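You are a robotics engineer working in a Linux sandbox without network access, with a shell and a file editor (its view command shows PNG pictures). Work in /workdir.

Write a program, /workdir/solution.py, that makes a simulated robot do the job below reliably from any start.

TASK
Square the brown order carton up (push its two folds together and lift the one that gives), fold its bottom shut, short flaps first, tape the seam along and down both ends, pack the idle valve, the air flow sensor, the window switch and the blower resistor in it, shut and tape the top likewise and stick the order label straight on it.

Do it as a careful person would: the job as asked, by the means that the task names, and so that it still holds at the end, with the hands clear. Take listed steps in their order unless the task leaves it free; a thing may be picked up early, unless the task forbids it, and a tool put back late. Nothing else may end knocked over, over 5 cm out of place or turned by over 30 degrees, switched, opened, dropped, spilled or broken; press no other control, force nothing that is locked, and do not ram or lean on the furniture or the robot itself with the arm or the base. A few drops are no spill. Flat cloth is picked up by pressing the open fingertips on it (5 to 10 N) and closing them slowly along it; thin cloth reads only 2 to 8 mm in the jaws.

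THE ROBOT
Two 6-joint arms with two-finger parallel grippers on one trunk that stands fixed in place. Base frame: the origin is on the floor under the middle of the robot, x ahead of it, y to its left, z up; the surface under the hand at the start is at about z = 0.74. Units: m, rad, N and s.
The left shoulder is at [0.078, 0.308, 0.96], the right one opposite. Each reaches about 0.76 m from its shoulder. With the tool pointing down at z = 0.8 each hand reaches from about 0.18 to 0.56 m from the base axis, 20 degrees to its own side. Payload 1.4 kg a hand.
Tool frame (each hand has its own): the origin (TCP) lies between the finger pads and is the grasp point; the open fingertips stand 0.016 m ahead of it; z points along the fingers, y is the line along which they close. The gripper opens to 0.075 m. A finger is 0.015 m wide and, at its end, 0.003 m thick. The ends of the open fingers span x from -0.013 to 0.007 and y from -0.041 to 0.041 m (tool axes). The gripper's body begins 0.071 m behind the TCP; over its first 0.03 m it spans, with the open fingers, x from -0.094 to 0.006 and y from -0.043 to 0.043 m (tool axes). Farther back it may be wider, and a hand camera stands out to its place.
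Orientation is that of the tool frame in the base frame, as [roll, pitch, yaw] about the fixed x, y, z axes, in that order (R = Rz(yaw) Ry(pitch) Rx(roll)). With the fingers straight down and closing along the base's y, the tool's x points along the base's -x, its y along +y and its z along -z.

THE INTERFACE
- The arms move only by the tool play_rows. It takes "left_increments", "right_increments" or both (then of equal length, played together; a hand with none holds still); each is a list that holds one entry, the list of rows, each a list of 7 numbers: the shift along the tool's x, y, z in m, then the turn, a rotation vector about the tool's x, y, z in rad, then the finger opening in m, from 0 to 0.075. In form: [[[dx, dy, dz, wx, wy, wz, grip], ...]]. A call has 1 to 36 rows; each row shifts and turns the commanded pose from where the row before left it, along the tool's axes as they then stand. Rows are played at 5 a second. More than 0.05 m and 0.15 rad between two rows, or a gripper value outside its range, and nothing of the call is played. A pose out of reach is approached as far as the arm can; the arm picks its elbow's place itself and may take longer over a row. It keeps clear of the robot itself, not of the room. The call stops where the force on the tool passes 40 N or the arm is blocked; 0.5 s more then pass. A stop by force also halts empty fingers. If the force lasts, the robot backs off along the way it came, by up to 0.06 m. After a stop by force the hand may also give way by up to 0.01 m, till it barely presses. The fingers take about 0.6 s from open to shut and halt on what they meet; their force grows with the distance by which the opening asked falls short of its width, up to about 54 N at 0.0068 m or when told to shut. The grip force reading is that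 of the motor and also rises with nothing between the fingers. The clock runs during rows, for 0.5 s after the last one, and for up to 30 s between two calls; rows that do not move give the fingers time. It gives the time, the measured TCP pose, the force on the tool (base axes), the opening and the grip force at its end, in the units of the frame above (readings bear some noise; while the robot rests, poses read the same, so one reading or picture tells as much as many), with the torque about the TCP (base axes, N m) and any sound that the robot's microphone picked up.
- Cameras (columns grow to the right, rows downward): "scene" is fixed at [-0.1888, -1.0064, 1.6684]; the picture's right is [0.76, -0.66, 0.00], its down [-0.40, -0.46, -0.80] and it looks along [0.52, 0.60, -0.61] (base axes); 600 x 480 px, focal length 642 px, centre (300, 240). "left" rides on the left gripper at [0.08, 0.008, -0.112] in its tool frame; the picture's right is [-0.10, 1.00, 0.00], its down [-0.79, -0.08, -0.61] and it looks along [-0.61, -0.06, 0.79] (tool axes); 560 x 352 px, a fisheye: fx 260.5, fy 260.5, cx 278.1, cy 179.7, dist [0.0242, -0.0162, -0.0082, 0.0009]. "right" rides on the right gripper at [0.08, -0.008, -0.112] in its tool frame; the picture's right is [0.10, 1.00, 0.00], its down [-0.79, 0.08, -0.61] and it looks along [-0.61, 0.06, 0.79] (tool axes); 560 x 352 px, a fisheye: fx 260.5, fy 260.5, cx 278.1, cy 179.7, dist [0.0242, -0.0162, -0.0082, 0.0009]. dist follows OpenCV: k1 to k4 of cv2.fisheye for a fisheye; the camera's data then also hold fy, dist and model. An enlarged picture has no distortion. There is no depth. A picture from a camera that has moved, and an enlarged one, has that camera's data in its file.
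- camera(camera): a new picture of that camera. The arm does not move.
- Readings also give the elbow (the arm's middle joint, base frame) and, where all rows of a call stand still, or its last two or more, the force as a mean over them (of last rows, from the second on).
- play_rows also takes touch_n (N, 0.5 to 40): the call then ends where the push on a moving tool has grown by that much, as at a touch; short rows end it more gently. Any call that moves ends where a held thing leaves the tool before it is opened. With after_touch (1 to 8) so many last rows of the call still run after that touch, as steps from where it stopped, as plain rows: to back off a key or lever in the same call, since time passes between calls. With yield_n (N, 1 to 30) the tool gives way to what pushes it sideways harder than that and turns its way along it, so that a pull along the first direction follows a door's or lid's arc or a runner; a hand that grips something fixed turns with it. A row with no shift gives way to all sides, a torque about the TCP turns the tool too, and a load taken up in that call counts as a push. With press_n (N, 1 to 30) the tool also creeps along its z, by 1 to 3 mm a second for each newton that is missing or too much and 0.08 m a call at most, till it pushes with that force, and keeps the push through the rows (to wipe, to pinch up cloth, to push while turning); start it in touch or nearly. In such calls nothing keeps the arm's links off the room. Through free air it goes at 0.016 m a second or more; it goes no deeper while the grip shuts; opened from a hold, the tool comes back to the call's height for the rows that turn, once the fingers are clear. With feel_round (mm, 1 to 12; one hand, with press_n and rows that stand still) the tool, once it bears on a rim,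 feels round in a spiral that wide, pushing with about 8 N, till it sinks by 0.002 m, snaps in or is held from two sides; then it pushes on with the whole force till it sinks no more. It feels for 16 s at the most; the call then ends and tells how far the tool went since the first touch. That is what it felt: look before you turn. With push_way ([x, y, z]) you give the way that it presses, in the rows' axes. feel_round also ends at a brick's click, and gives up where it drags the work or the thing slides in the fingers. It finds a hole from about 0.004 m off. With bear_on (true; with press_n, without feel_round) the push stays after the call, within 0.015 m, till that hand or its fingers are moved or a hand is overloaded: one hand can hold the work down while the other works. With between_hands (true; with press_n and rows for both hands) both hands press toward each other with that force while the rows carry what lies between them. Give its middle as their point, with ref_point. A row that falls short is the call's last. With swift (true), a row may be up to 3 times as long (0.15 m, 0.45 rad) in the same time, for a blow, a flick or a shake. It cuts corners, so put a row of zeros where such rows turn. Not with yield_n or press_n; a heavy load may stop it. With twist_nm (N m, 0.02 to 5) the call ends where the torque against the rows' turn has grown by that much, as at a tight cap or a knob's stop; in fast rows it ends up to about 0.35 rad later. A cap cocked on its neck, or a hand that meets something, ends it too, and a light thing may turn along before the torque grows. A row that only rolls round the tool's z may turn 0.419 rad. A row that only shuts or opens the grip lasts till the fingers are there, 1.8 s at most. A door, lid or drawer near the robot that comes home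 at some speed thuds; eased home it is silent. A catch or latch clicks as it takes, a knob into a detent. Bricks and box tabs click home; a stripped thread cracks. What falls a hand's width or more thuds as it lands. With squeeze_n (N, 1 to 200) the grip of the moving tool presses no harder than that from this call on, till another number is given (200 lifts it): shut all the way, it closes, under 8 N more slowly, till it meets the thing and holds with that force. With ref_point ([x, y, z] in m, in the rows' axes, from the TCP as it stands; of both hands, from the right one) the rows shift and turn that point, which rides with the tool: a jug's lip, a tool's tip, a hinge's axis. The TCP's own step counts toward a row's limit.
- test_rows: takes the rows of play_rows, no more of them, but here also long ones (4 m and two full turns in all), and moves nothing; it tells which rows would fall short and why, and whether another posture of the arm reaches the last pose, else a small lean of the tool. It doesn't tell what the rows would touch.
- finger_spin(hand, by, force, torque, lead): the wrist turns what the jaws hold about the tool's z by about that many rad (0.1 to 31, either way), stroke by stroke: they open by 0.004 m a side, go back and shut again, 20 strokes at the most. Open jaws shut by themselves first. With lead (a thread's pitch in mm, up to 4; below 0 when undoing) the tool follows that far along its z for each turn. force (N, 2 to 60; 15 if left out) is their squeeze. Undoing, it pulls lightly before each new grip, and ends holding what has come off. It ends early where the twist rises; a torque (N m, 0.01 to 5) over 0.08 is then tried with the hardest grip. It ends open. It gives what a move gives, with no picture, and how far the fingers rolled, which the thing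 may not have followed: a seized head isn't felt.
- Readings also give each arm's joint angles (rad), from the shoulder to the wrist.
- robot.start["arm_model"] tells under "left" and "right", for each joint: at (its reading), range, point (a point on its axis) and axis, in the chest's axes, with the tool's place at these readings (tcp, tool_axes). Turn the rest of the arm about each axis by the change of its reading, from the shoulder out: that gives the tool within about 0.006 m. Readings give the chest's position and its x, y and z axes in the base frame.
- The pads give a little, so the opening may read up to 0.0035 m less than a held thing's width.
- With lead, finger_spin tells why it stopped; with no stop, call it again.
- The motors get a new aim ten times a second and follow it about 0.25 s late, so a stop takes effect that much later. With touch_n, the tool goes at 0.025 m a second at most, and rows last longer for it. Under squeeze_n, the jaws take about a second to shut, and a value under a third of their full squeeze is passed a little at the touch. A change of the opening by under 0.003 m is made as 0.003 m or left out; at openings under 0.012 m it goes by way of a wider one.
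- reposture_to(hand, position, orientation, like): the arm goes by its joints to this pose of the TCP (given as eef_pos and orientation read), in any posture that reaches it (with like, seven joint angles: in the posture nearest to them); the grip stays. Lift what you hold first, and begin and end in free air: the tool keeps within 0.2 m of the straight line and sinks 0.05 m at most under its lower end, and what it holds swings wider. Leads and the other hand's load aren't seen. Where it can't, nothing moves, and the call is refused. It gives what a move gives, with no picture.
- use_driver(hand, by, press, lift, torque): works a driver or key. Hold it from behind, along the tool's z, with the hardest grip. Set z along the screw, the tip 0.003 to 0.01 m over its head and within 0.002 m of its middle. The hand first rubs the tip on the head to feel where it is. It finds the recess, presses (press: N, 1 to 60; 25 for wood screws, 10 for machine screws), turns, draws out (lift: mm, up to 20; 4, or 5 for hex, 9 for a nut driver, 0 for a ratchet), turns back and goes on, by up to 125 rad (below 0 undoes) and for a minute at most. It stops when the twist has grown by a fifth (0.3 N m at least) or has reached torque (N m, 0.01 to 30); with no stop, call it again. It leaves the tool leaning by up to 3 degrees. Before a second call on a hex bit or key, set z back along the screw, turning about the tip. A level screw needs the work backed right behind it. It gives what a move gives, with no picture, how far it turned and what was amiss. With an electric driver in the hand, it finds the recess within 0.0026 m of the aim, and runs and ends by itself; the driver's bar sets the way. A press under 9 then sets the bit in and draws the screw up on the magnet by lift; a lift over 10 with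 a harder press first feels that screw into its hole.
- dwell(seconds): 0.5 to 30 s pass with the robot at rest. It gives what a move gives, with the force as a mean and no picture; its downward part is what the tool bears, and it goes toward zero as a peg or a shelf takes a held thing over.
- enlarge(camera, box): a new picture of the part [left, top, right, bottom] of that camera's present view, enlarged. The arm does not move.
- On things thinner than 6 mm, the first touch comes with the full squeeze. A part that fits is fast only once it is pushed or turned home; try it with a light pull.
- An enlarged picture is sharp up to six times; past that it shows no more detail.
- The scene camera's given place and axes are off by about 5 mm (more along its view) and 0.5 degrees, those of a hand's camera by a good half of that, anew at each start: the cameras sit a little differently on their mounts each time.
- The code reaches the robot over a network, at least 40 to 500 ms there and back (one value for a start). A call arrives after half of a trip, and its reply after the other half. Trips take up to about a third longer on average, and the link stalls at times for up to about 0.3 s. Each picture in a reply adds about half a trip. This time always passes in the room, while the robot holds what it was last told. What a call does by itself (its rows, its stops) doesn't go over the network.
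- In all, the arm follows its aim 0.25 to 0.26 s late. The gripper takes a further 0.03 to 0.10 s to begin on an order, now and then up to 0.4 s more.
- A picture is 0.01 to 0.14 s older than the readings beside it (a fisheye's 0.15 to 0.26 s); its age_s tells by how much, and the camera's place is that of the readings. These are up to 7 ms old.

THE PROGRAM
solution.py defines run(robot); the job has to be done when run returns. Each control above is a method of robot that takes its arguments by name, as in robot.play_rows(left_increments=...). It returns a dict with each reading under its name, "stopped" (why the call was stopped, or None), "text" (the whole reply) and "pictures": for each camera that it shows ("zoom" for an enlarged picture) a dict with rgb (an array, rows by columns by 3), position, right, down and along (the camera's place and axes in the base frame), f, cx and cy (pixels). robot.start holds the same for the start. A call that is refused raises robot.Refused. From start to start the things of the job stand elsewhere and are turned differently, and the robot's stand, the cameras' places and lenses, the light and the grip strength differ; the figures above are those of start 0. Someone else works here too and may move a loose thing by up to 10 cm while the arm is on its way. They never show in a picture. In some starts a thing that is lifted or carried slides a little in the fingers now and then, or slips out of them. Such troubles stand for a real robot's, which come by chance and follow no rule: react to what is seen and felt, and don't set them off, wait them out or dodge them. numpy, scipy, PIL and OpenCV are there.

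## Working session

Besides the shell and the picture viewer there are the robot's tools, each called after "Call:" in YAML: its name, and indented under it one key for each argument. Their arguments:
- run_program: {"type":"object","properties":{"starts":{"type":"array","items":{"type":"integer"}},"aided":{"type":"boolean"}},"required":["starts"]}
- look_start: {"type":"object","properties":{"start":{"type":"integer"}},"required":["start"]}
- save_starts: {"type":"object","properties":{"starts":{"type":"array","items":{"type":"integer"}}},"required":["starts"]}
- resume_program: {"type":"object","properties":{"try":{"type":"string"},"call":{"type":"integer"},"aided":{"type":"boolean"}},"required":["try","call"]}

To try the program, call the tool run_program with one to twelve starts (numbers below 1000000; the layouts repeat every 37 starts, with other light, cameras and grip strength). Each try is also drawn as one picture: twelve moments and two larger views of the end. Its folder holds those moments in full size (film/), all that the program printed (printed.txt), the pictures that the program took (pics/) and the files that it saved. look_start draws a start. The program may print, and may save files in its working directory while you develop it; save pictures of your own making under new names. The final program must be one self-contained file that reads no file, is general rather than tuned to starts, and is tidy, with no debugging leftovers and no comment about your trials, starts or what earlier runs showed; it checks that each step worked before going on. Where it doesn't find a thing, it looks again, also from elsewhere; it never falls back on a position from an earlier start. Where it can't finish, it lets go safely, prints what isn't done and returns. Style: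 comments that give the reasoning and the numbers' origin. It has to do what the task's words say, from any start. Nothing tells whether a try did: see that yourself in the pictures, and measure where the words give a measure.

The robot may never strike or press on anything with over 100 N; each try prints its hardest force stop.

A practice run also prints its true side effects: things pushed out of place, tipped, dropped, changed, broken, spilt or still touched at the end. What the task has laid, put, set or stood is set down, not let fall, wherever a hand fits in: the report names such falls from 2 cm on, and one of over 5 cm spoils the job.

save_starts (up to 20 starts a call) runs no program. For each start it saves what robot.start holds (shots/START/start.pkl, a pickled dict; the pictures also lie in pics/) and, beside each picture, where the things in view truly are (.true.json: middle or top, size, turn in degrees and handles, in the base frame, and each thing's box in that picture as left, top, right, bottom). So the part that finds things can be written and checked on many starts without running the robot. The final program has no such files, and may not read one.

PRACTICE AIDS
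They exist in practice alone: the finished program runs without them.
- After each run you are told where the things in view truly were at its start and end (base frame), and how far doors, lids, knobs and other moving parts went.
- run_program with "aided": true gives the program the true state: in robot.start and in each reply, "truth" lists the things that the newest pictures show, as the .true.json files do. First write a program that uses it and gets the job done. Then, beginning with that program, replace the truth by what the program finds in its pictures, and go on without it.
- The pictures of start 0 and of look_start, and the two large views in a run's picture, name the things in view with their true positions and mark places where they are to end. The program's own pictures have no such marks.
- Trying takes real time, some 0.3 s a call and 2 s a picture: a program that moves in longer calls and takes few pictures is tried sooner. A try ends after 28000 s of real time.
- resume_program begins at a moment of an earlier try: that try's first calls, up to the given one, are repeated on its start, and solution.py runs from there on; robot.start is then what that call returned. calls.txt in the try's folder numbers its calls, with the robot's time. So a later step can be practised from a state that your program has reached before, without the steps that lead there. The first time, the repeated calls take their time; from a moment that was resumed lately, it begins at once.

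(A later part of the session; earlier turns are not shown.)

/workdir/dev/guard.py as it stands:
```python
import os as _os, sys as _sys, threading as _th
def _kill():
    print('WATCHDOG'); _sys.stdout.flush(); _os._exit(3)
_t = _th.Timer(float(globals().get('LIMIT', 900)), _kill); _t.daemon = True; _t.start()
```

View /workdir/tmp/a.png

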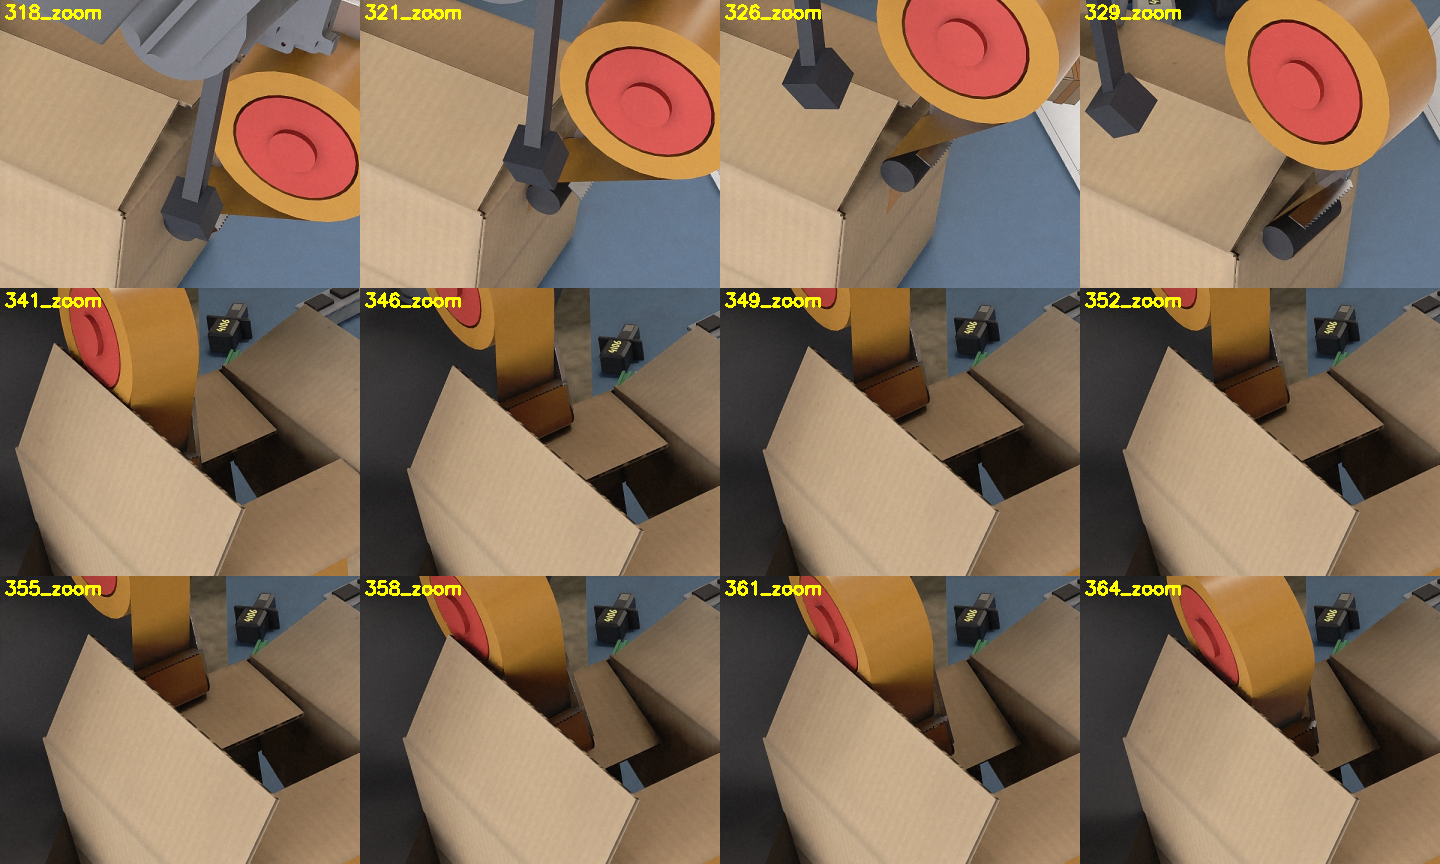

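```bash
cd /workdir && ls dev tmp && cat dev/mods && cat dev/mk.sh && wc -l dev/*.py && cat dev/m_kin.py dev/m_arm.py
```

```text
dev:
base.py
dbg.py
dry.py
guard.py
kin.py
last.sh
lay.py
m_arm.py
m_body.py
m_carry.py
m_carton.py
m_fold.py
m_kin.py
m_plan.py
m_tape.py
mk.sh
mods
mont.py
off.py
old_twist.py
p.sh
x_fold.py
x_gun.py

tmp:
a.png
b.png
run.py
s.py
s2.py
t.py
m_kin m_arm m_body m_plan m_carton m_fold m_carry m_tape dbg x_fold
#!/bin/bash
# usage: mk.sh mod1 mod2 ... (stdin = experiment)
cd /workdir; (for m in "$@"; do cat dev/$m.py; echo; done; cat; cat dev/guard.py) > solution.py; python3 -m py_compile solution.py
  121 dev/base.py
   85 dev/dbg.py
   28 dev/dry.py
    4 dev/guard.py
   81 dev/kin.py
   24 dev/lay.py
  152 dev/m_arm.py
   53 dev/m_body.py
   40 dev/m_carry.py
   32 dev/m_carton.py
  101 dev/m_fold.py
  167 dev/m_kin.py
  131 dev/m_plan.py
   95 dev/m_tape.py
   14 dev/mont.py
   18 dev/off.py
   54 dev/old_twist.py
   41 dev/x_fold.py
    0 dev/x_gun.py
 1241 total
import numpy as np
import cv2
from scipy.optimize import least_squares, minimize
from scipy.sparse.csgraph import dijkstra
from scipy.spatial.distance import cdist
from scipy.spatial.transform import Rotation

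LEFT, RIGHT = SIDES = ("left", "right")
X, Y, Z = np.eye(3)


class Failed(Exception):
    """A step did not work and could not be put right."""


# ------------------------------------------------------------------ geometry

def length(v):
    return np.linalg.norm(v, axis=-1)


def unit(v):
    v = np.asarray(v, float)
    return v / (length(v)[..., None] + 1e-12)


def dot(a, b):
    return (np.asarray(a) * b).sum(-1)


def cross(a, b):
    a, b = np.asarray(a), np.asarray(b)
    return a[..., [1, 2, 0]] * b[..., [2, 0, 1]] - a[..., [2, 0, 1]] * b[..., [1, 2, 0]]


def turn_by(vector):
    return cv2.Rodrigues(np.asarray(vector, float))[0]


def turn_of(R):
    return Rotation.from_matrix(R).as_rotvec()


def rot(axis, degrees):
    return turn_by(unit(axis) * np.radians(degrees))


def pose(p=(0, 0, 0), R=np.eye(3)):
    T = np.zeros(np.broadcast_shapes(np.shape(p)[:-1], np.shape(R)[:-2]) + (4, 4))
    T[..., :3, :3], T[..., :3, 3], T[..., 3, 3] = R, p, 1
    return T


def inv(T):
    return pose(-T[:3, :3].T @ T[:3, 3], T[:3, :3].T)


def at(T, points):
    return np.asarray(points, float) @ T[:3, :3].T + T[:3, 3]


def frame_zx(z, x):
    z = unit(z)
    x = unit(x - z * dot(z, x)[..., None])
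    return np.stack([x, cross(z, x), z + 0 * x], -1)


def frame_zy(z, y):
    return frame_zx(z, cross(y, z))


def between(A, B, t):
    turn = turn_of(A[:3, :3].T @ B[:3, :3])
    return pose(A[:3, 3] * (1 - t) + B[:3, 3] * t, A[:3, :3] @ turn_by(turn * t))


def apart(A, B):
    """Distance and angle between two poses."""
    cosine = (np.trace(A[:3, :3].T @ B[:3, :3]) - 1) / 2
    return np.linalg.norm(A[:3, 3] - B[:3, 3]), np.arccos(np.clip(cosine, -1, 1))


def heading(v):
    return np.degrees(np.arctan2(v[1], v[0]))


def wrap(degrees, period=360):
    return (degrees + period / 2) % period - period / 2


# ------------------------------------------------------------------ kinematics
# Lengths and ranges are those of robot.start["arm_model"]: a turntable, three
# pitch joints in one upright plane, then the wrist's yaw and roll.

FOOT = {LEFT: np.array([0.06, 0.3, 0.96]), RIGHT: np.array([0.06, -0.3, 0.96])}
SHOULDER, UPPER, FORE, WRIST = 0.02, 0.264, 0.2523, 0.074
FORE_BEND = np.arctan2(0.06, 0.245)
WRIST_IN_TOOL = np.array([-0.044, 0, -0.1663])
LOW = np.array([-2.58, -1.536, 0.035, -1.536, -1.536, -2.059])
HIGH = np.array([2.58, 2.059, 3.054, 1.536, 1.536, 2.059])
SWEEP = np.array([0.45, 0.45, 0.4, 0.26, 0.22, 0.2])      # about how far the hand moves for a radian of each joint
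TIP = np.array([0, 0, 0.016])
OPEN = 0.075


def arm_plane(q1):
    """Unit vectors along and across the upright plane that the arm works in."""
    zero = np.zeros_like(q1)
    return np.stack([np.cos(q1), np.sin(q1), zero], -1), np.stack([-np.sin(q1), np.cos(q1), zero], -1)


def inverse(side, T):
    """Joint angles for one tool pose or many, and the room left to the nearest limit (rad; 0.1 m of reach is 1)."""
    x, z = T[..., :3, 0], T[..., :3, 2]
    wrist = T[..., :3, :3] @ WRIST_IN_TOOL + T[..., :3, 3] - FOOT[side]
    q1 = np.arctan2(wrist[..., 1], wrist[..., 0])
    out, across = arm_plane(q1)
    pitch = np.arctan2(dot(z, out), z[..., 2]) % (2 * np.pi)
    q5 = np.arcsin(np.clip(dot(z, across), -1, 1))
    x0 = np.cos(pitch)[..., None] * out - np.sin(pitch)[..., None] * Z
    q6 = np.arctan2(dot(cross(x0, x), z), dot(x0, x))
    r = dot(wrist, out) - WRIST * np.sin(pitch) - SHOULDER
    h = wrist[..., 2] - WRIST * np.cos(pitch)
    span = np.hypot(r, h)
    bend = np.arccos(np.clip((span ** 2 - UPPER ** 2 - FORE ** 2) / (2 * UPPER * FORE), -1, 1))
    q2 = np.arctan2(r, h) - np.arctan2(FORE * np.sin(bend), UPPER + FORE * np.cos(bend))
    q3 = bend + FORE_BEND
    q = np.stack([q1, q2, q3, pitch - q2 - q3, q5, q6], -1)
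    return q, np.minimum(np.minimum(q - LOW, HIGH - q).min(-1), 10 * (UPPER + FORE - span))


def skeleton(side, q):
    """Tool pose, and a point and the axis of each joint, for one set of joint angles or many."""
    q = np.asarray(q, float)
    out, across = arm_plane(q[..., 0])
    q2, q3, q4, q5, q6 = (q[..., k, None] for k in range(1, 6))

    def lean(angle):
        return np.sin(angle) * out + np.cos(angle) * Z

    pitch = q2 + q3 + q4
    shoulder = FOOT[side] + SHOULDER * out
    elbow = shoulder + UPPER * lean(q2)
    cuff = elbow + FORE * lean(q2 + q3 - FORE_BEND)
    wrist = cuff + WRIST * lean(pitch)
    z = np.cos(q5) * lean(pitch) + np.sin(q5) * across
    x0 = lean(pitch + np.pi / 2)
    x = np.cos(q6) * x0 + np.sin(q6) * cross(z, x0)
    R = np.stack([x, cross(z, x), z], -1)
    points = np.stack([FOOT[side] + 0 * out, shoulder, elbow, cuff, wrist, wrist], -2)
    axes = np.stack([Z + 0 * out, across, across, across, -x0, z], -2)
    return pose(wrist - R @ WRIST_IN_TOOL, R), points, axes


def forward(side, q):
    return skeleton(side, q)[0]


def lever(side, q, point):
    """How a point of the tool moves with each joint (6 x 3)."""
    T, points, axes = skeleton(side, q)
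    return cross(axes, at(T, point) - points)


def held_at(point, R, in_tool=TIP):
    """The tool pose that puts a point of the tool, by default the fingertips, there."""
    return pose(np.asarray(point, float) - R @ in_tool, R)

# ------------------------------------------------------------------ moving the soft arms
# Each joint is a spring with dry friction. Both figures come from the lag of the
# joint readings behind the command, set against the force and torque readings.

STIFFNESS = np.array([80.0, 80, 80, 10, 10, 10])


def friction_lag(q):
    return np.radians([0.38, max(0.3, 1.0 + 0.9 * np.sin(q[1])), 1.05, 0.9, 0.8, 0.67])


class Arm:
    """Where one arm is meant to be, and the command that gets it there."""

    def __init__(self, side, readings):
        self.side, self.readings = side, readings
        self.q = self.joints
        self.sent = self.tool
        self.sliding = np.zeros(6)            # the way each joint last went, -1 to 1
        self.trim = np.zeros(6)               # what the spring model leaves unexplained
        self.push, self.push_at = np.zeros(3), TIP
        self.weight, self.weight_at = 0.0, TIP
        self.grip = float(np.clip(self.gap, 0, OPEN))
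        self.load = np.zeros((0, 4))          # balls (x, y, z, radius) round what it holds

    @property
    def tool(self):
        turn = Rotation.from_euler("xyz", self.readings[self.side + "_orientation"])
        return pose(self.readings[self.side + "_eef_pos"], turn.as_matrix())

    @property
    def joints(self):
        return inverse(self.side, self.tool)[0]

    @property
    def tip(self):
        return at(self.tool, TIP)

    @property
    def aim(self):
        return forward(self.side, self.q)

    @property
    def gap(self):
        return self.readings[self.side + "_finger_gap"]

    @property
    def force(self):
        return np.array(self.readings[self.side + "_ft_force"])

    def command(self, q, push):
        """The pose to send so that friction, load and push leave the joints at q."""
        self.sliding = np.clip(self.sliding + (q - self.q) / np.radians(0.25), -1, 1)
        self.q, self.push = q, push
        torque = lever(self.side, q, self.push_at) @ push + lever(self.side, q, self.weight_at) @ (self.weight * Z)
        ahead = q + friction_lag(q) * self.sliding + self.trim + torque / STIFFNESS
        return forward(self.side, np.clip(ahead, LOW + [0, 0, 0.3, 0.005, 0.005, 0.005], HIGH - 0.005))


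class Arms:
    """Plays joint paths and straight lines on one arm or both."""

    def __init__(self, robot):
        self.robot = robot
        self.readings = dict(robot.start)
        self.arm = {side: Arm(side, self.readings) for side in SIDES}

    def call(self, control, **arguments):
        reply = getattr(self.robot, control)(**arguments)
        self.readings.update(reply)
        return reply

    def play(self, paths, push=None, grip=None, **options):
        """paths: joint angles by side, one per row. push: the force to exert at the end, or one per row.
        grip: the opening, or the first and last one. Gives the reason if it was stopped."""
        count = max(len(path) for path in paths.values())
        targets, openings = {}, {}
        for side, path in paths.items():
            arm = self.arm[side]
            openings[side] = np.linspace(*np.broadcast_to((grip or {}).get(side, arm.grip), 2), count + 1)[1:]
            arm.grip = float(openings[side][-1])
            forces = np.asarray((push or {}).get(side, arm.push), float)
            if forces.ndim == 1:
                forces = np.linspace(arm.push, forces, count + 1)[1:]
            path = list(path) + [path[-1]] * (count - len(path))
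            targets[side] = [arm.command(q, force) for q, force in zip(path, forces)]
        rows = {side: [] for side in paths}
        for k in range(count):
            # A row may span 0.05 m and 0.15 rad at most.
            steps = [np.divide(apart(self.arm[side].sent, targets[side][k]), (0.048, 0.145)) for side in paths]
            pieces = int(1 + np.max(steps))
            for side in paths:
                arm = self.arm[side]
                begin = arm.sent
                for piece in range(1, pieces + 1):
                    T = between(begin, targets[side][k], piece / pieces)
                    step, arm.sent = inv(arm.sent) @ T, T
                    rows[side].append([float(v) for v in (*step[:3, 3], *turn_of(step[:3, :3]), openings[side][k])])
        for first in range(0, max(map(len, rows.values())), 36):
            part = {side + "_increments": [rows[side][first:first + 36]] for side in paths}
            reply = self.call("play_rows", **part, **options)
            stop = reply["stopped"] or ("out of reach" if "out of reach" in reply["text"] else None)
            if stop:
                # After a stop the robot takes its present pose as the command.
                for side in paths:
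                    arm = self.arm[side]
                    arm.q, arm.sent, arm.sliding, arm.push = arm.joints, arm.tool, np.zeros(6), np.zeros(3)
                return stop
        return None

    def line(self, ways, pace=0.025, rest=0, **options):
        """Straight lines through the poses given by side, at pace metres a row."""
        ways = {side: way if isinstance(way, list) else [way] for side, way in ways.items()}
        paths = {side: [] for side in ways}
        now = {side: self.arm[side].aim for side in ways}
        for k in range(max(map(len, ways.values()))):
            goal = {side: way[min(k, len(way) - 1)] for side, way in ways.items()}
            count = int(1 + np.max([np.divide(apart(now[side], goal[side]), (pace, 4 * pace)) for side in ways]))
            for side in ways:
                for i in range(1, count + 1):
                    q, room = inverse(side, between(now[side], goal[side], i / count))
                    if room < -0.1:
                        raise Failed("the %s arm cannot reach" % side)
                    paths[side].append(np.clip(q, LOW, HIGH))
            now = goal
        return self.play({side: path + path[-1:] * rest for side, path in paths.items()}, **options)

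    def stay(self, sides, rows=2, **options):
        return self.play({side: [self.arm[side].q] * rows for side in sides}, **options)

    def set_grip(self, side, opening, rows=4, **options):
        return self.stay([side], rows, grip={side: opening}, **options)

    def settle(self, *sides, within=0.0015):
        """In free air: trim the command until the joints read what they should."""
        for _ in range(3):
            off = [side for side in sides if np.linalg.norm(
                at(self.arm[side].tool, self.arm[side].push_at) - at(self.arm[side].aim, self.arm[side].push_at)) > within]
            if not off:
                return
            for side in off:
                arm = self.arm[side]
                short = arm.q - arm.joints
                wrong = np.abs(short) > np.radians(0.12)
                onward = wrong & (short * arm.sliding > 0.8 * np.abs(short))
                arm.trim = np.clip(arm.trim + short * np.where(onward, 1.0, 0.5 * wrong), -0.06, 0.06)
                arm.sliding = np.where(wrong, np.sign(short), arm.sliding)
            self.stay(off)

    def wait(self, seconds):
        self.call("dwell", seconds=seconds)
```

```bash
cd /workdir && cat dev/m_body.py dev/m_plan.py dev/m_carton.py
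```

```text
# ------------------------------------------------------------------ what may collide
# The arm and hand are a set of balls, everything else is boxes.

# One finger: x, distance outward from its pad, z and radius. It is a triangular
# plate, straight along its +x edge and thickening towards the palm.
FINGER = np.array([[0.000, 0.000, 0.010, 0.006], [-0.008, 0.001, -0.006, 0.009], [-0.003, 0.006, -0.026, 0.010],
                   [-0.031, 0.006, -0.026, 0.011], [-0.008, 0.012, -0.053, 0.016], [-0.045, 0.012, -0.053, 0.018],
                   [-0.078, 0.010, -0.063, 0.016]])
# Palm, motor, camera stalk and camera: x, y, z and radius.
PALM = np.array([[-0.044, 0, -0.092, 0.049], [-0.044, 0, -0.135, 0.036], [0.010, 0, -0.138, 0.014],
                 [0.048, 0, -0.132, 0.014], [0.088, 0, -0.125, 0.028]])


def hand_balls(opening):
    fingers = [(FINGER + [0, opening / 2, 0, 0]) * [1, sign, 1, 1] for sign in (1, -1)]
    return np.vstack([np.stack(fingers, 1).reshape(-1, 4), PALM])


def body_balls(side, q, opening, load=np.zeros((0, 4))):
    """Centres (... x n x 3) and radii of the balls of hand, load and arm; the two fingertips come first."""
    T, points, axes = skeleton(side, q)
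    riding = np.vstack([hand_balls(opening), load])
    shoulder, elbow, cuff, wrist = (points[..., k, :] for k in range(1, 5))
    # The forearm is cranked: it leaves the elbow 0.06 m off the joint.
    chord = unit(cuff - elbow)
    crank = cuff - 0.245 * (np.cos(FORE_BEND) * chord + np.sin(FORE_BEND) * cross(axes[..., 1, :], chord))
    links = [(wrist, 0.04), (wrist + 0.062 * axes[..., 4, :], 0.044), (cuff, 0.048), (elbow, 0.06)]
    links += [(cuff + t * (crank - cuff), 0.042) for t in (0.2, 0.4, 0.6, 0.8, 1.0)]
    links += [(shoulder + t * (elbow - shoulder), 0.048) for t in (0.0, 0.25, 0.5, 0.75)]
    centres = np.concatenate([riding[:, :3] @ np.swapaxes(T[..., :3, :3], -1, -2) + T[..., None, :3, 3],
                              np.stack([centre for centre, _ in links], -2)], -2)
    return centres, np.concatenate([riding[:, 3], [radius for _, radius in links]])


class Box:
    """A box, given by a frame and its lowest and highest corner in that frame."""

    def __init__(self, frame, low, high):
        self.frame = frame @ pose((np.asarray(low) + high) / 2)
        self.half = (np.asarray(high) - low) / 2

    def distance(self, points):
        """Below 0 inside."""
        beyond = np.abs((points - self.frame[:3, 3]) @ self.frame[:3, :3]) - self.half
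        return length(np.maximum(beyond, 0)) + np.minimum(beyond.max(-1), 0)

    def corners(self):
        return at(self.frame, np.array([[x, y, z] for x in (-1, 1) for y in (-1, 1) for z in (-1, 1)]) * self.half)


# The beam that carries both arms, and the mast behind them, as the scene camera shows them.
TRUNK = [Box(pose(), (-0.1, -0.44, 0.77), (0.17, 0.44, 0.85)), Box(pose(), (-0.1, -0.07, 0), (0.04, 0.07, 1.7))]

# ------------------------------------------------------------------ choosing poses and ways

def grid(*values):
    return np.stack(np.meshgrid(*values, indexing="ij"), -1).reshape(-1, len(values)).astype(float)


def attitudes(side, point, leans=range(-30, 81, 10), swings=range(-45, 46, 15), rolls=range(-105, 106, 15)):
    """Tool orientations near a point: leaning away from the shoulder, swung to the side and rolled (degrees)."""
    lean, swing, roll = grid(leans, swings, rolls).T
    q = np.stack([heading(point - FOOT[side]) + 0 * lean, 0 * lean, 0 * lean, 180 - lean, swing, roll], -1)
    return forward(side, np.radians(q))[:, :3, :3]


def other(side):
    return LEFT if side == RIGHT else RIGHT


class Planner(Arms):
    """Arms that know what stands round them."""

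    def __init__(self, robot):
        super().__init__(robot)
        self.table = 0.74
        self.solids = {"trunk": TRUNK}

    def boxes(self, *without):
        return [box for name, boxes in self.solids.items() if name not in without for box in boxes]

    def gaps(self, side, q, boxes, opening=None, alone=False):
        """The centre of each ball of the arm and how clear it is of the table, the boxes and the other arm."""
        arm, mate = self.arm[side], self.arm[other(side)]
        centres, radii = body_balls(side, q, arm.grip if opening is None else opening, arm.load)
        free = centres[..., 2] - self.table
        for box in boxes:
            free = np.minimum(free, box.distance(centres))
        # The hand and its load may also meet their own upper arm, whose balls come last.
        riding = len(FINGER) * 2 + len(PALM) + len(arm.load)
        own = length(centres[..., :riding, None, :] - centres[..., None, -4:, :]) - radii[-4:]
        free[..., :riding] = np.minimum(free[..., :riding], own.min(-1))
        if not alone:
            balls, sizes = body_balls(mate.side, mate.q, mate.grip, mate.load)
            free = np.minimum(free, (cdist(centres.reshape(-1, 3), balls) - sizes).min(-1).reshape(free.shape))
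        return centres, free - radii

    def strain(self, side, poses, boxes, touching=2, **how):
        """Joint angles, and a cost that passes 1 as a joint nears its limit or a ball, but the first few, a box."""
        q, room = inverse(side, poses)
        cost = (np.maximum(0.2 - room, 0) / 0.12) ** 2 + 100 * (room < 0)
        near = room > -0.1
        free = self.gaps(side, q[near], boxes, **how)[1][:, touching:]
        cost[near] += ((np.maximum(0.025 - free, 0) / 0.018) ** 3).max(-1)
        return q, cost

    def choose(self, side, steps, boxes=None, liking=None, **how):
        """One pose from each step's options, so that the whole way is easy, clear and smooth. Gives its worst cost too."""
        total = before = None
        trail = []
        for k, options in enumerate(steps):
            q, cost = self.strain(side, options, boxes[k] if boxes else self.boxes(), **how)
            cost = cost + (liking[k] if liking else 0)
            keep = np.argsort(cost)[:400]
            q, cost = q[keep], cost[keep]
            onward = np.zeros((len(q), 1)) if k == 0 else total + 3 * cdist(q, before, "sqeuclidean")
            trail.append((options[keep], cost, onward.argmin(1)))
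            total, before = cost + onward.min(1), q
        way, worst, index = [], 0, total.argmin()
        for options, cost, came_from in trail[::-1]:
            way, worst, index = [options[index]] + way, max(worst, cost[index]), came_from[index]
        return way, worst

    def route(self, side, goal, opening):
        """A clear joint path: the shortest way through a cloud of postures, checked link by link."""
        arm, boxes = self.arm[side], self.boxes()
        ends = np.array([arm.q, goal])
        opening = max(opening, arm.grip)
        end_centres, end_free = self.gaps(side, ends, boxes, opening)

        def link(a, b, step):
            return np.linspace(a, b, 2 + int(np.abs((b - a) * SWEEP).max() / step))

        def clear(a, b, margin):
            # The ends may lie close to something, so the margin opens like a funnel from them.
            centres, free = self.gaps(side, link(a, b, 0.008), boxes, opening)
            funnel = (end_free[:, None] + 0.2 * length(centres - end_centres[:, None])).min(0)
            return (free > np.minimum(margin, funnel - 0.004)).all()

        random = np.random.default_rng(0)
        tools = forward(side, ends)[random.integers(2, size=150)]
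        away = random.uniform((-0.1, -0.1, 0), (0.06, 0.1, 0.25), (150, 3)) - 0.05 * tools[:, :3, 2]
        backed, room = inverse(side, pose(away * random.uniform(0.2, 1, (150, 1))) @ tools)
        loose = ends[0] + random.uniform(size=(150, 1)) * (goal - ends[0]) + random.normal(0, 0.35, (150, 6))
        cloud = np.vstack([backed[room > 0.03], np.clip(loose, LOW + 0.1, HIGH - 0.1)])
        for margin in (0.03, 0.015, 0.005):
            nodes = np.array([*ends, *(q for q in cloud if clear(q, q, margin))]) if not clear(*ends, margin) else ends
            lengths = cdist(nodes * SWEEP, nodes * SWEEP) + 0.02
            for _ in range(300):
                before = dijkstra(lengths, indices=0, return_predecessors=True)[1]
                if before[1] < 0:
                    break
                chain = [1]
                while chain[0]:
                    chain.insert(0, before[chain[0]])
                links = list(zip(chain, chain[1:]))
                blocked = [pair for pair in links if not clear(*nodes[list(pair)], margin)]
                if not blocked:
                    return [q for pair in links for q in [*link(*nodes[list(pair)], 0.03)[1:], nodes[pair[1]]]]
                for pair in blocked:
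                    lengths[pair] = 0
        raise Failed("the %s arm finds no clear way" % side)

    def go(self, side, T, opening=None):
        """Through free air to a pose."""
        opening = self.arm[side].grip if opening is None else opening
        goal, room = inverse(side, T)
        if room < -0.05:
            raise Failed("the %s arm cannot reach" % side)
        for _ in range(3):
            path = self.route(side, np.clip(goal, LOW, HIGH), opening)
            if not self.play({side: path}, push={side: np.zeros(3)}, grip={side: opening}):
                return
        raise Failed("the %s arm is blocked on its way" % side)

    def park(self, side):
        """Drawn in and turned outward, high above the table."""
        T = forward(side, np.radians([15 if side == LEFT else -35, -15, 85, 75, 0, 0]))
        if apart(T, self.arm[side].aim)[0] > 0.01:
            self.go(side, T)

    def make_room(self, side):
        self.park(other(side))

# ------------------------------------------------------------------ the carton
# Sizes between the creases, as measured on the carton.

LONG, SHORT, WALL, FLAP, CARD = 0.24, 0.17, 0.101, 0.085, 0.004
NEAR, FAR = ENDS = ("near", "far")
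INWARD = {NEAR: 0, RIGHT: 90, FAR: 180, LEFT: 270}


class Carton:
    """The standing carton. Its frame lies amid the upper creases, x along the seam, z up."""

    def __init__(self, frame, height):
        self.frame, self.height = frame, height
        self.folded = dict.fromkeys(INWARD, 0.0)

    def crease(self, edge):
        """A frame on a flap's crease, x inward. The short flaps are creased one thickness lower."""
        offset = (-LONG / 2, 0, -CARD) if edge in ENDS else (-SHORT / 2, 0, 0)
        return self.frame @ pose(R=rot(Z, INWARD[edge])) @ pose(offset)

    def flap(self, edge, angle=None):
        """That frame turned with the flap, which runs along its z."""
        return self.crease(edge) @ pose(R=rot(Y, self.folded[edge] if angle is None else angle))

    def boxes(self, **angles):
        boxes = []
        for edge in INWARD:
            half = np.array([CARD, SHORT if edge in ENDS else LONG, 0]) / 2
            boxes.append(Box(self.crease(edge), -half - self.height * Z, half))
            boxes.append(Box(self.flap(edge, angles.get(edge)), -half, half + FLAP * Z))
        return boxes
```

```bash
cd /workdir && cat dev/m_fold.py dev/m_carry.py dev/m_tape.py
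```

```text
# ------------------------------------------------------------------ folding the flaps
# A crease resists with 0.25 to 0.5 N m, far more than the light carton's friction on
# the table can answer. So no flap is pushed from the side: it is pressed from above.

BITE = 0.025                                  # how far the fingers reach over a flap's edge
# The four long edges of the shut fingers: where each begins at the tip, and the way it runs.
RIDGE_START = np.array([[x, y, 0.016] for x in (0.007, -0.008) for y in (0.003, -0.003)])
RIDGE_WAY = np.array([[x, y, -1] for x in (0, -1) for y in (0.36, -0.36)])


def astride(holds, carton, edge, angle, lean, reach, finger=0.0):
    """Tool poses with the jaws across a flap. holds: place along the crease, tilt along it and which way round.
    The point that lies finger metres outward of the jaws' middle comes onto the flap, reach from the crease."""
    spot, tilt, turned = holds.T
    tilt = np.radians(tilt)[:, None]
    R = carton.flap(edge, lean)[:3, :3] @ frame_zy(np.sin(tilt) * Y - np.cos(tilt) * Z, turned[:, None] * X)
    point = at(carton.flap(edge, angle), spot[:, None] * Y + reach * Z)
    return held_at(point + finger * carton.flap(edge, lean)[:3, 0], R)


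class Folding(Planner):

    def plan_stroke(self, side, edge, angles, across):
        """The fingers' underside stays within 25 degrees of level, so that friction holds both on the flap's edge
        and on the table. The hand comes from outside the carton, or from across it."""
        carton = self.carton
        inward, along, _, middle = carton.crease(edge)[:3].T
        backward = inward if across else -inward                  # from the fingertips to the wrist
        R = attitudes(side, middle, range(15, 86, 5), range(-70, 71, 10), range(-100, 101, 10))
        R = R[-R[:, :, 2] @ backward > 0.8 * np.abs(R[:, :, 2] @ along)]
        ridges = RIDGE_WAY @ np.swapaxes(R, 1, 2)
        slopes = np.degrees(np.arctan2(ridges[..., 2], ridges @ backward))
        slope, lowest = slopes.min(1), (np.arange(len(R)), slopes.argmin(1))
        tips, ridges = (RIDGE_START @ np.swapaxes(R, 1, 2))[lowest], ridges[lowest]
        bearing = tips + BITE * ridges / length(cross(ridges, along))[:, None]
        steps, liking = [], []
        for angle in angles:
            point, under = at(carton.flap(edge, angle), FLAP * Z), bearing
            if not across:
                off = slope - np.interp(angle, (0, 30, 70, 90, 120), (0, 8, 10, 14, 40))
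            elif angle < 80:
                off = slope - 8
            else:
                point, under = at(carton.flap(edge, angle), (FLAP - BITE) * Z), tips
                off = np.minimum(slope - 20, 0)
            fit = np.abs(off) < 9
            if not fit.any():
                return None, np.inf
            spots = np.repeat(np.linspace(-1, 1, 3) * (0.02 if edge in ENDS else 0.035), fit.sum())
            steps.append(pose(point + spots[:, None] * along - np.tile(under[fit], (3, 1)), np.tile(R[fit], (3, 1, 1))))
            liking.append(10 * np.abs(spots) + np.tile(off[fit] / 12, 3) ** 2)
        boxes = self.boxes("carton") + carton.boxes(**{edge: 180})
        way, worst = self.choose(side, steps, [boxes] * len(steps), liking, opening=0, alone=True)
        return way, worst + 0.3 * across

    def stroke_flap(self, edge):
        """Lay the shut fingers flat on a flap's edge and stroke it over."""
        angles = (0, 15, 30, 50, 70, 88) + (106, 120) * (edge in ENDS)
        plans = [(*self.plan_stroke(side, edge, angles, across), side) for side in SIDES for across in (False, True)]
        way, _, side = min(plans, key=lambda plan: plan[1])
        note(self, side, way, [plan[1] for plan in plans])
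        self.make_room(side)
        self.go(side, pose(0.03 * Z) @ way[0], 0)
        # The weight that tips a short flap over, measured; a long crease takes more by its length.
        strength, inward = 1 if edge in ENDS else LONG / SHORT, self.carton.crease(edge)[:3, 0]
        for angle, T in zip(angles, way):
            push = np.interp(angle, (0, 15, 50), (0.5, 1.2, 0)) * inward - np.interp(angle, (0, 15, 30, 70, 110), (3.5, 6.5, 7.5, 5, 3)) * Z
            self.line({side: T}, pace=0.008, push={side: strength * push})
            trace(self, side, angle)
        self.line({side: way[-2:2:-1] + [pose(0.035 * Z) @ way[3]]}, pace=0.015, push={side: 0 * Z})

    def plan_squeeze(self, side, edge, stations):
        carton = self.carton
        holds = grid(np.linspace(-0.05, 0.05, 11), range(-40, 41, 5), (1, -1))
        boxes, leans = self.boxes("carton") + carton.boxes(**{edge: 180}), np.arange(-40, 41, 5)
        poses = np.array([[astride(holds, carton, edge, angle, lean, reach, -opening / 2) for lean in leans]
                          for angle, reach, opening in stations])
        costs = np.array([self.strain(side, T, boxes, opening=station[2], alone=True)[1] + leans[:, None] ** 2 / 900
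                          for T, station in zip(poses, stations)])
        total = costs.min(1).sum(0) + 10 * np.abs(holds[:, 0]) + (holds[:, 1] / 30) ** 2
        best = total.argmin()
        return [T[cost[:, best].argmin(), best] for T, cost in zip(poses, costs)], total.min()

    def squeeze_crease(self, edge, until, seconds):
        """A short flap springs back by 50 to 75 degrees and would jam the long ones.
        Press it down with one finger and shut the jaws on it and its wall, so that it stays level."""
        gap = 0.009 + 0.035 * np.tan(np.radians(180 - until))
        first = min(self.carton.folded[edge], 80)
        stations = [(32, 0.088, OPEN), (first, 0.05, OPEN), (90, 0.05, OPEN), (120, 0.056, OPEN), (until + 6, 0.033, gap)]
        plans = [(*self.plan_squeeze(side, edge, stations), side) for side in SIDES]
        way, _, side = min(plans, key=lambda plan: plan[1])
        note(self, side, way, [plan[1] for plan in plans])
        self.make_room(side)
        self.go(side, way[0], OPEN)
        self.line({side: way[1:4]}, pace=0.008, push={side: -3.5 * Z})
        self.line({side: way[4]}, pace=0.002, grip={side: (OPEN, gap)}, squeeze_n=12)
        self.wait(seconds)
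        trace(self, side, until)
        self.line({side: way[3]}, pace=0.004, grip={side: (gap, OPEN)})
        self.line({side: way[2::-1]}, pace=0.012, push={side: 0 * Z})

# ------------------------------------------------------------------ moving the carton

CARTON_WEIGHT = 1.1                           # N, read while it hangs in the jaws


class Carrying(Folding):

    def carry_towards(self, goal):
        """Pinch a standing long flap in the middle, where the lift does not shear the carton, and carry
        it as far towards the goal as one grip allows. Gives the share of the way that is done."""
        carton, shares, up = self.carton, np.linspace(0, 1, 9), pose(0.045 * Z)
        moves = [between(carton.frame, goal, share) @ inv(carton.frame) for share in shares]
        holds, plans = grid([0], range(-60, 61, 10), (1, -1)), []
        for side in SIDES:
            for edge in SIDES:
                grips = astride(holds, carton, edge, 0, 0, FLAP - 0.03)
                costs = np.array([np.maximum(*(self.strain(side, lift @ move @ grips, self.boxes("carton"), opening=0.05, alone=True)[1]
                                               for lift in (up, pose()))) for move in moves])
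                costs[0] = np.maximum(costs[0], self.strain(side, grips, carton.boxes(**{edge: 180}), opening=0.05, alone=True)[1])
                worst = np.maximum.accumulate(costs)
                for k, grip in enumerate(grips):
                    count = max(1, (worst[:, k] < 1).sum())
                    plans.append((worst[count - 1, k] + abs(holds[k, 1]) / 200 - 2 * count, side, grip, count))
        _, side, grip, count = min(plans, key=lambda plan: plan[0])
        if count < 2:
            raise Failed("no hand can carry the carton")
        arm = self.arm[side]
        note(self, side, [grip, moves[count - 1] @ grip], [count])
        self.make_room(side)
        self.go(side, up @ grip, 0.05)
        self.line({side: grip})
        self.set_grip(side, 0, 6, squeeze_n=25)
        arm.weight = CARTON_WEIGHT
        self.line({side: [pose(0.025 * Z) @ move @ grip for move in moves[:count]] + [moves[count - 1] @ grip]}, pace=0.015)
        arm.weight = 0
        self.set_grip(side, 0.04)
        self.line({side: up @ arm.aim})
        carton.frame = moves[count - 1] @ carton.frame
        return shares[count - 1]

# ------------------------------------------------------------------ the tape gun
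# Its frame lies amid it as it lies on its side: x towards the nose, z up. It rolls towards its -y.

GUN_HALF, GUN_WEIGHT, GUN_BALANCE = 0.029, 4.2, np.array([0.01, 0, 0])
ROLLER, ROLLER_RADIUS = np.array([0.141, -0.05, 0.003]), 0.0125
ROLL, ROLL_RADIUS, HUB_RADIUS = np.array([0.036, 0.0085, 0]), 0.054, 0.037
HANDLE_Y = -0.0175
GUN_BALLS = np.array([[*(ROLLER + z * Z), ROLLER_RADIUS] for z in (0.013, -0.013)] + [[0.1, -0.025, 0, 0.025], [*ROLL, 0.058]]
                     + [[x, HANDLE_Y, 0, 0.018] for x in (-0.04, -0.075, -0.11, -0.14)])
ROLLING = 7.0                                 # N; the tape takes from about 4 N on


def gun_grip(slant, rolled):
    """The tool in the gun's frame: on the handle, slant degrees to it, and if rolled with the camera towards the nose."""
    return pose((-0.052, HANDLE_Y, -0.003), frame_zy(rot(Y, slant) @ X, -Y if rolled else Y))


def gun_at(along, height, lean):
    """The gun in the carton's frame, its roller over the seam, its handle leaning towards the near end."""
    R = frame_zx(-Y, rot(Y, -lean) @ -Z)
    return held_at((along, 0, height), R, ROLLER)


def gun_boxes(gun):
    return [Box(gun, (-0.02, -0.063, -GUN_HALF), (0.154, 0.063, GUN_HALF)), Box(gun, (-0.154, -0.03, -0.016), (-0.02, -0.005, 0.016))]


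class Taping(Carrying):

    def take_gun(self, grip):
        arm, T = self.arm[RIGHT], self.gun @ grip
        self.go(RIGHT, T @ pose(-0.06 * Z), 0.06)
        self.line({RIGHT: T}, pace=0.012)
        self.settle(RIGHT)
        self.set_grip(RIGHT, 0, 6, squeeze_n=200)
        self.gun_hold, into_tool = grip, inv(grip)
        arm.weight, arm.weight_at, arm.push_at = GUN_WEIGHT, at(into_tool, GUN_BALANCE), at(into_tool, ROLLER)
        arm.load = np.c_[at(into_tool, GUN_BALLS[:, :3]), GUN_BALLS[:, 3]]
        self.solids.pop("gun", None)
        self.line({RIGHT: pose(0.03 * Z) @ T}, pace=0.012)

    def lay_gun(self, place):
        arm, T = self.arm[RIGHT], place @ self.gun_hold
        self.go(RIGHT, pose(0.025 * Z) @ T)
        self.settle(RIGHT)
        self.line({RIGHT: T}, pace=0.006)
        arm.weight, arm.push_at, arm.load = 0, TIP, arm.load[:0]
        self.stay([RIGHT])
        self.set_grip(RIGHT, 0.06)
        self.line({RIGHT: T @ pose(-0.06 * Z)})
        self.gun, self.solids["gun"] = place, gun_boxes(place)

    def holding_pose(self, options, opening, gun_poses, lift):
        """The easiest of these poses for the left hand that leaves room for the gun."""
        carton, gunner = self.carton, self.arm[RIGHT]
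        boxes = self.boxes("carton") + carton.boxes(left=90, right=90)
        q, cost = self.strain(LEFT, options, boxes, touching=4, opening=opening, alone=True)
        cost += self.strain(LEFT, pose(lift * Z) @ options, boxes, touching=4, opening=opening, alone=True)[1]
        into_tool = inv(self.gun_hold)
        balls, sizes = body_balls(RIGHT, inverse(RIGHT, np.array(gun_poses))[0], 0.022, np.c_[at(into_tool, GUN_BALLS[:, :3]), GUN_BALLS[:, 3]])
        good = np.argsort(cost)[:300]
        centres, radii = body_balls(LEFT, q[good], opening)
        free = (cdist(centres.reshape(-1, 3), balls.reshape(-1, 3)) - np.tile(sizes, len(balls))).min(1).reshape(len(good), -1) - radii
        cost = cost[good] + (np.maximum(0.04 - free.min(1), 0) / 0.025) ** 3 + (1 + options[good, 2, 2])
        print('hold', cost.min(), free.min(1)[cost.argmin()], file=sys.stderr if DRY else sys.stdout)
        return options[good[cost.argmin()]]

    def hold_flaps(self, gun_poses):
        """The long flaps spring back to 45 degrees. The gun's roller keeps the right one down, while the open left
        hand presses the left one shut with one finger and takes the right one over with the other."""
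        carton = self.carton
        along, skew, lean, turned = grid((-0.08, -0.06, -0.04), range(-30, 31, 10), range(-30, 61, 5), (1, -1)).T
        way = arm_plane(np.radians(skew))
        lean = np.radians(lean)[:, None]
        R = frame_zy(np.sin(lean) * way[0] - np.cos(lean) * Z, turned[:, None] * way[1])
        press = carton.frame @ pose(-0.05 * Y) @ gun_at(0.06, CARD / 2 + ROLLER_RADIUS, 15) @ self.gun_hold
        T = self.holding_pose(carton.frame @ held_at(along[:, None] * X + (0, 0.012, CARD / 2), R), OPEN, gun_poses + [press], 0.06)
        self.go(RIGHT, pose(0.08 * Z) @ press)
        self.line({RIGHT: press}, pace=0.008, push={RIGHT: -6 * Z})
        self.go(LEFT, pose(0.06 * Z) @ T, OPEN)
        self.settle(LEFT)
        self.line({LEFT: T}, pace=0.008, push={LEFT: -10 * Z})
        self.stay([LEFT], 4, push={LEFT: -17 * Z})
        self.line({RIGHT: pose(0.03 * Z) @ press}, pace=0.008, push={RIGHT: 0 * Z})

    def hold_beside(self, gun_poses):
        """The shut left hand on the left flap, near its wall."""
        spots = at(self.carton.frame, grid((-0.06, -0.02, 0.02), (0.055, 0.065), [CARD / 2]))
        options = np.concatenate([held_at(spot, attitudes(LEFT, spot, range(10, 61, 5), rolls=range(-90, 91, 30))) for spot in spots])
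        T = self.holding_pose(options, 0, gun_poses, 0.025)
        self.line({LEFT: pose(0.03 * Z) @ self.arm[LEFT].aim}, pace=0.006, push={LEFT: 0 * Z})
        self.go(LEFT, pose(0.025 * Z) @ T, 0)
        self.line({LEFT: T}, pace=0.006)
        self.stay([LEFT], 5, push={LEFT: -16 * Z})
```

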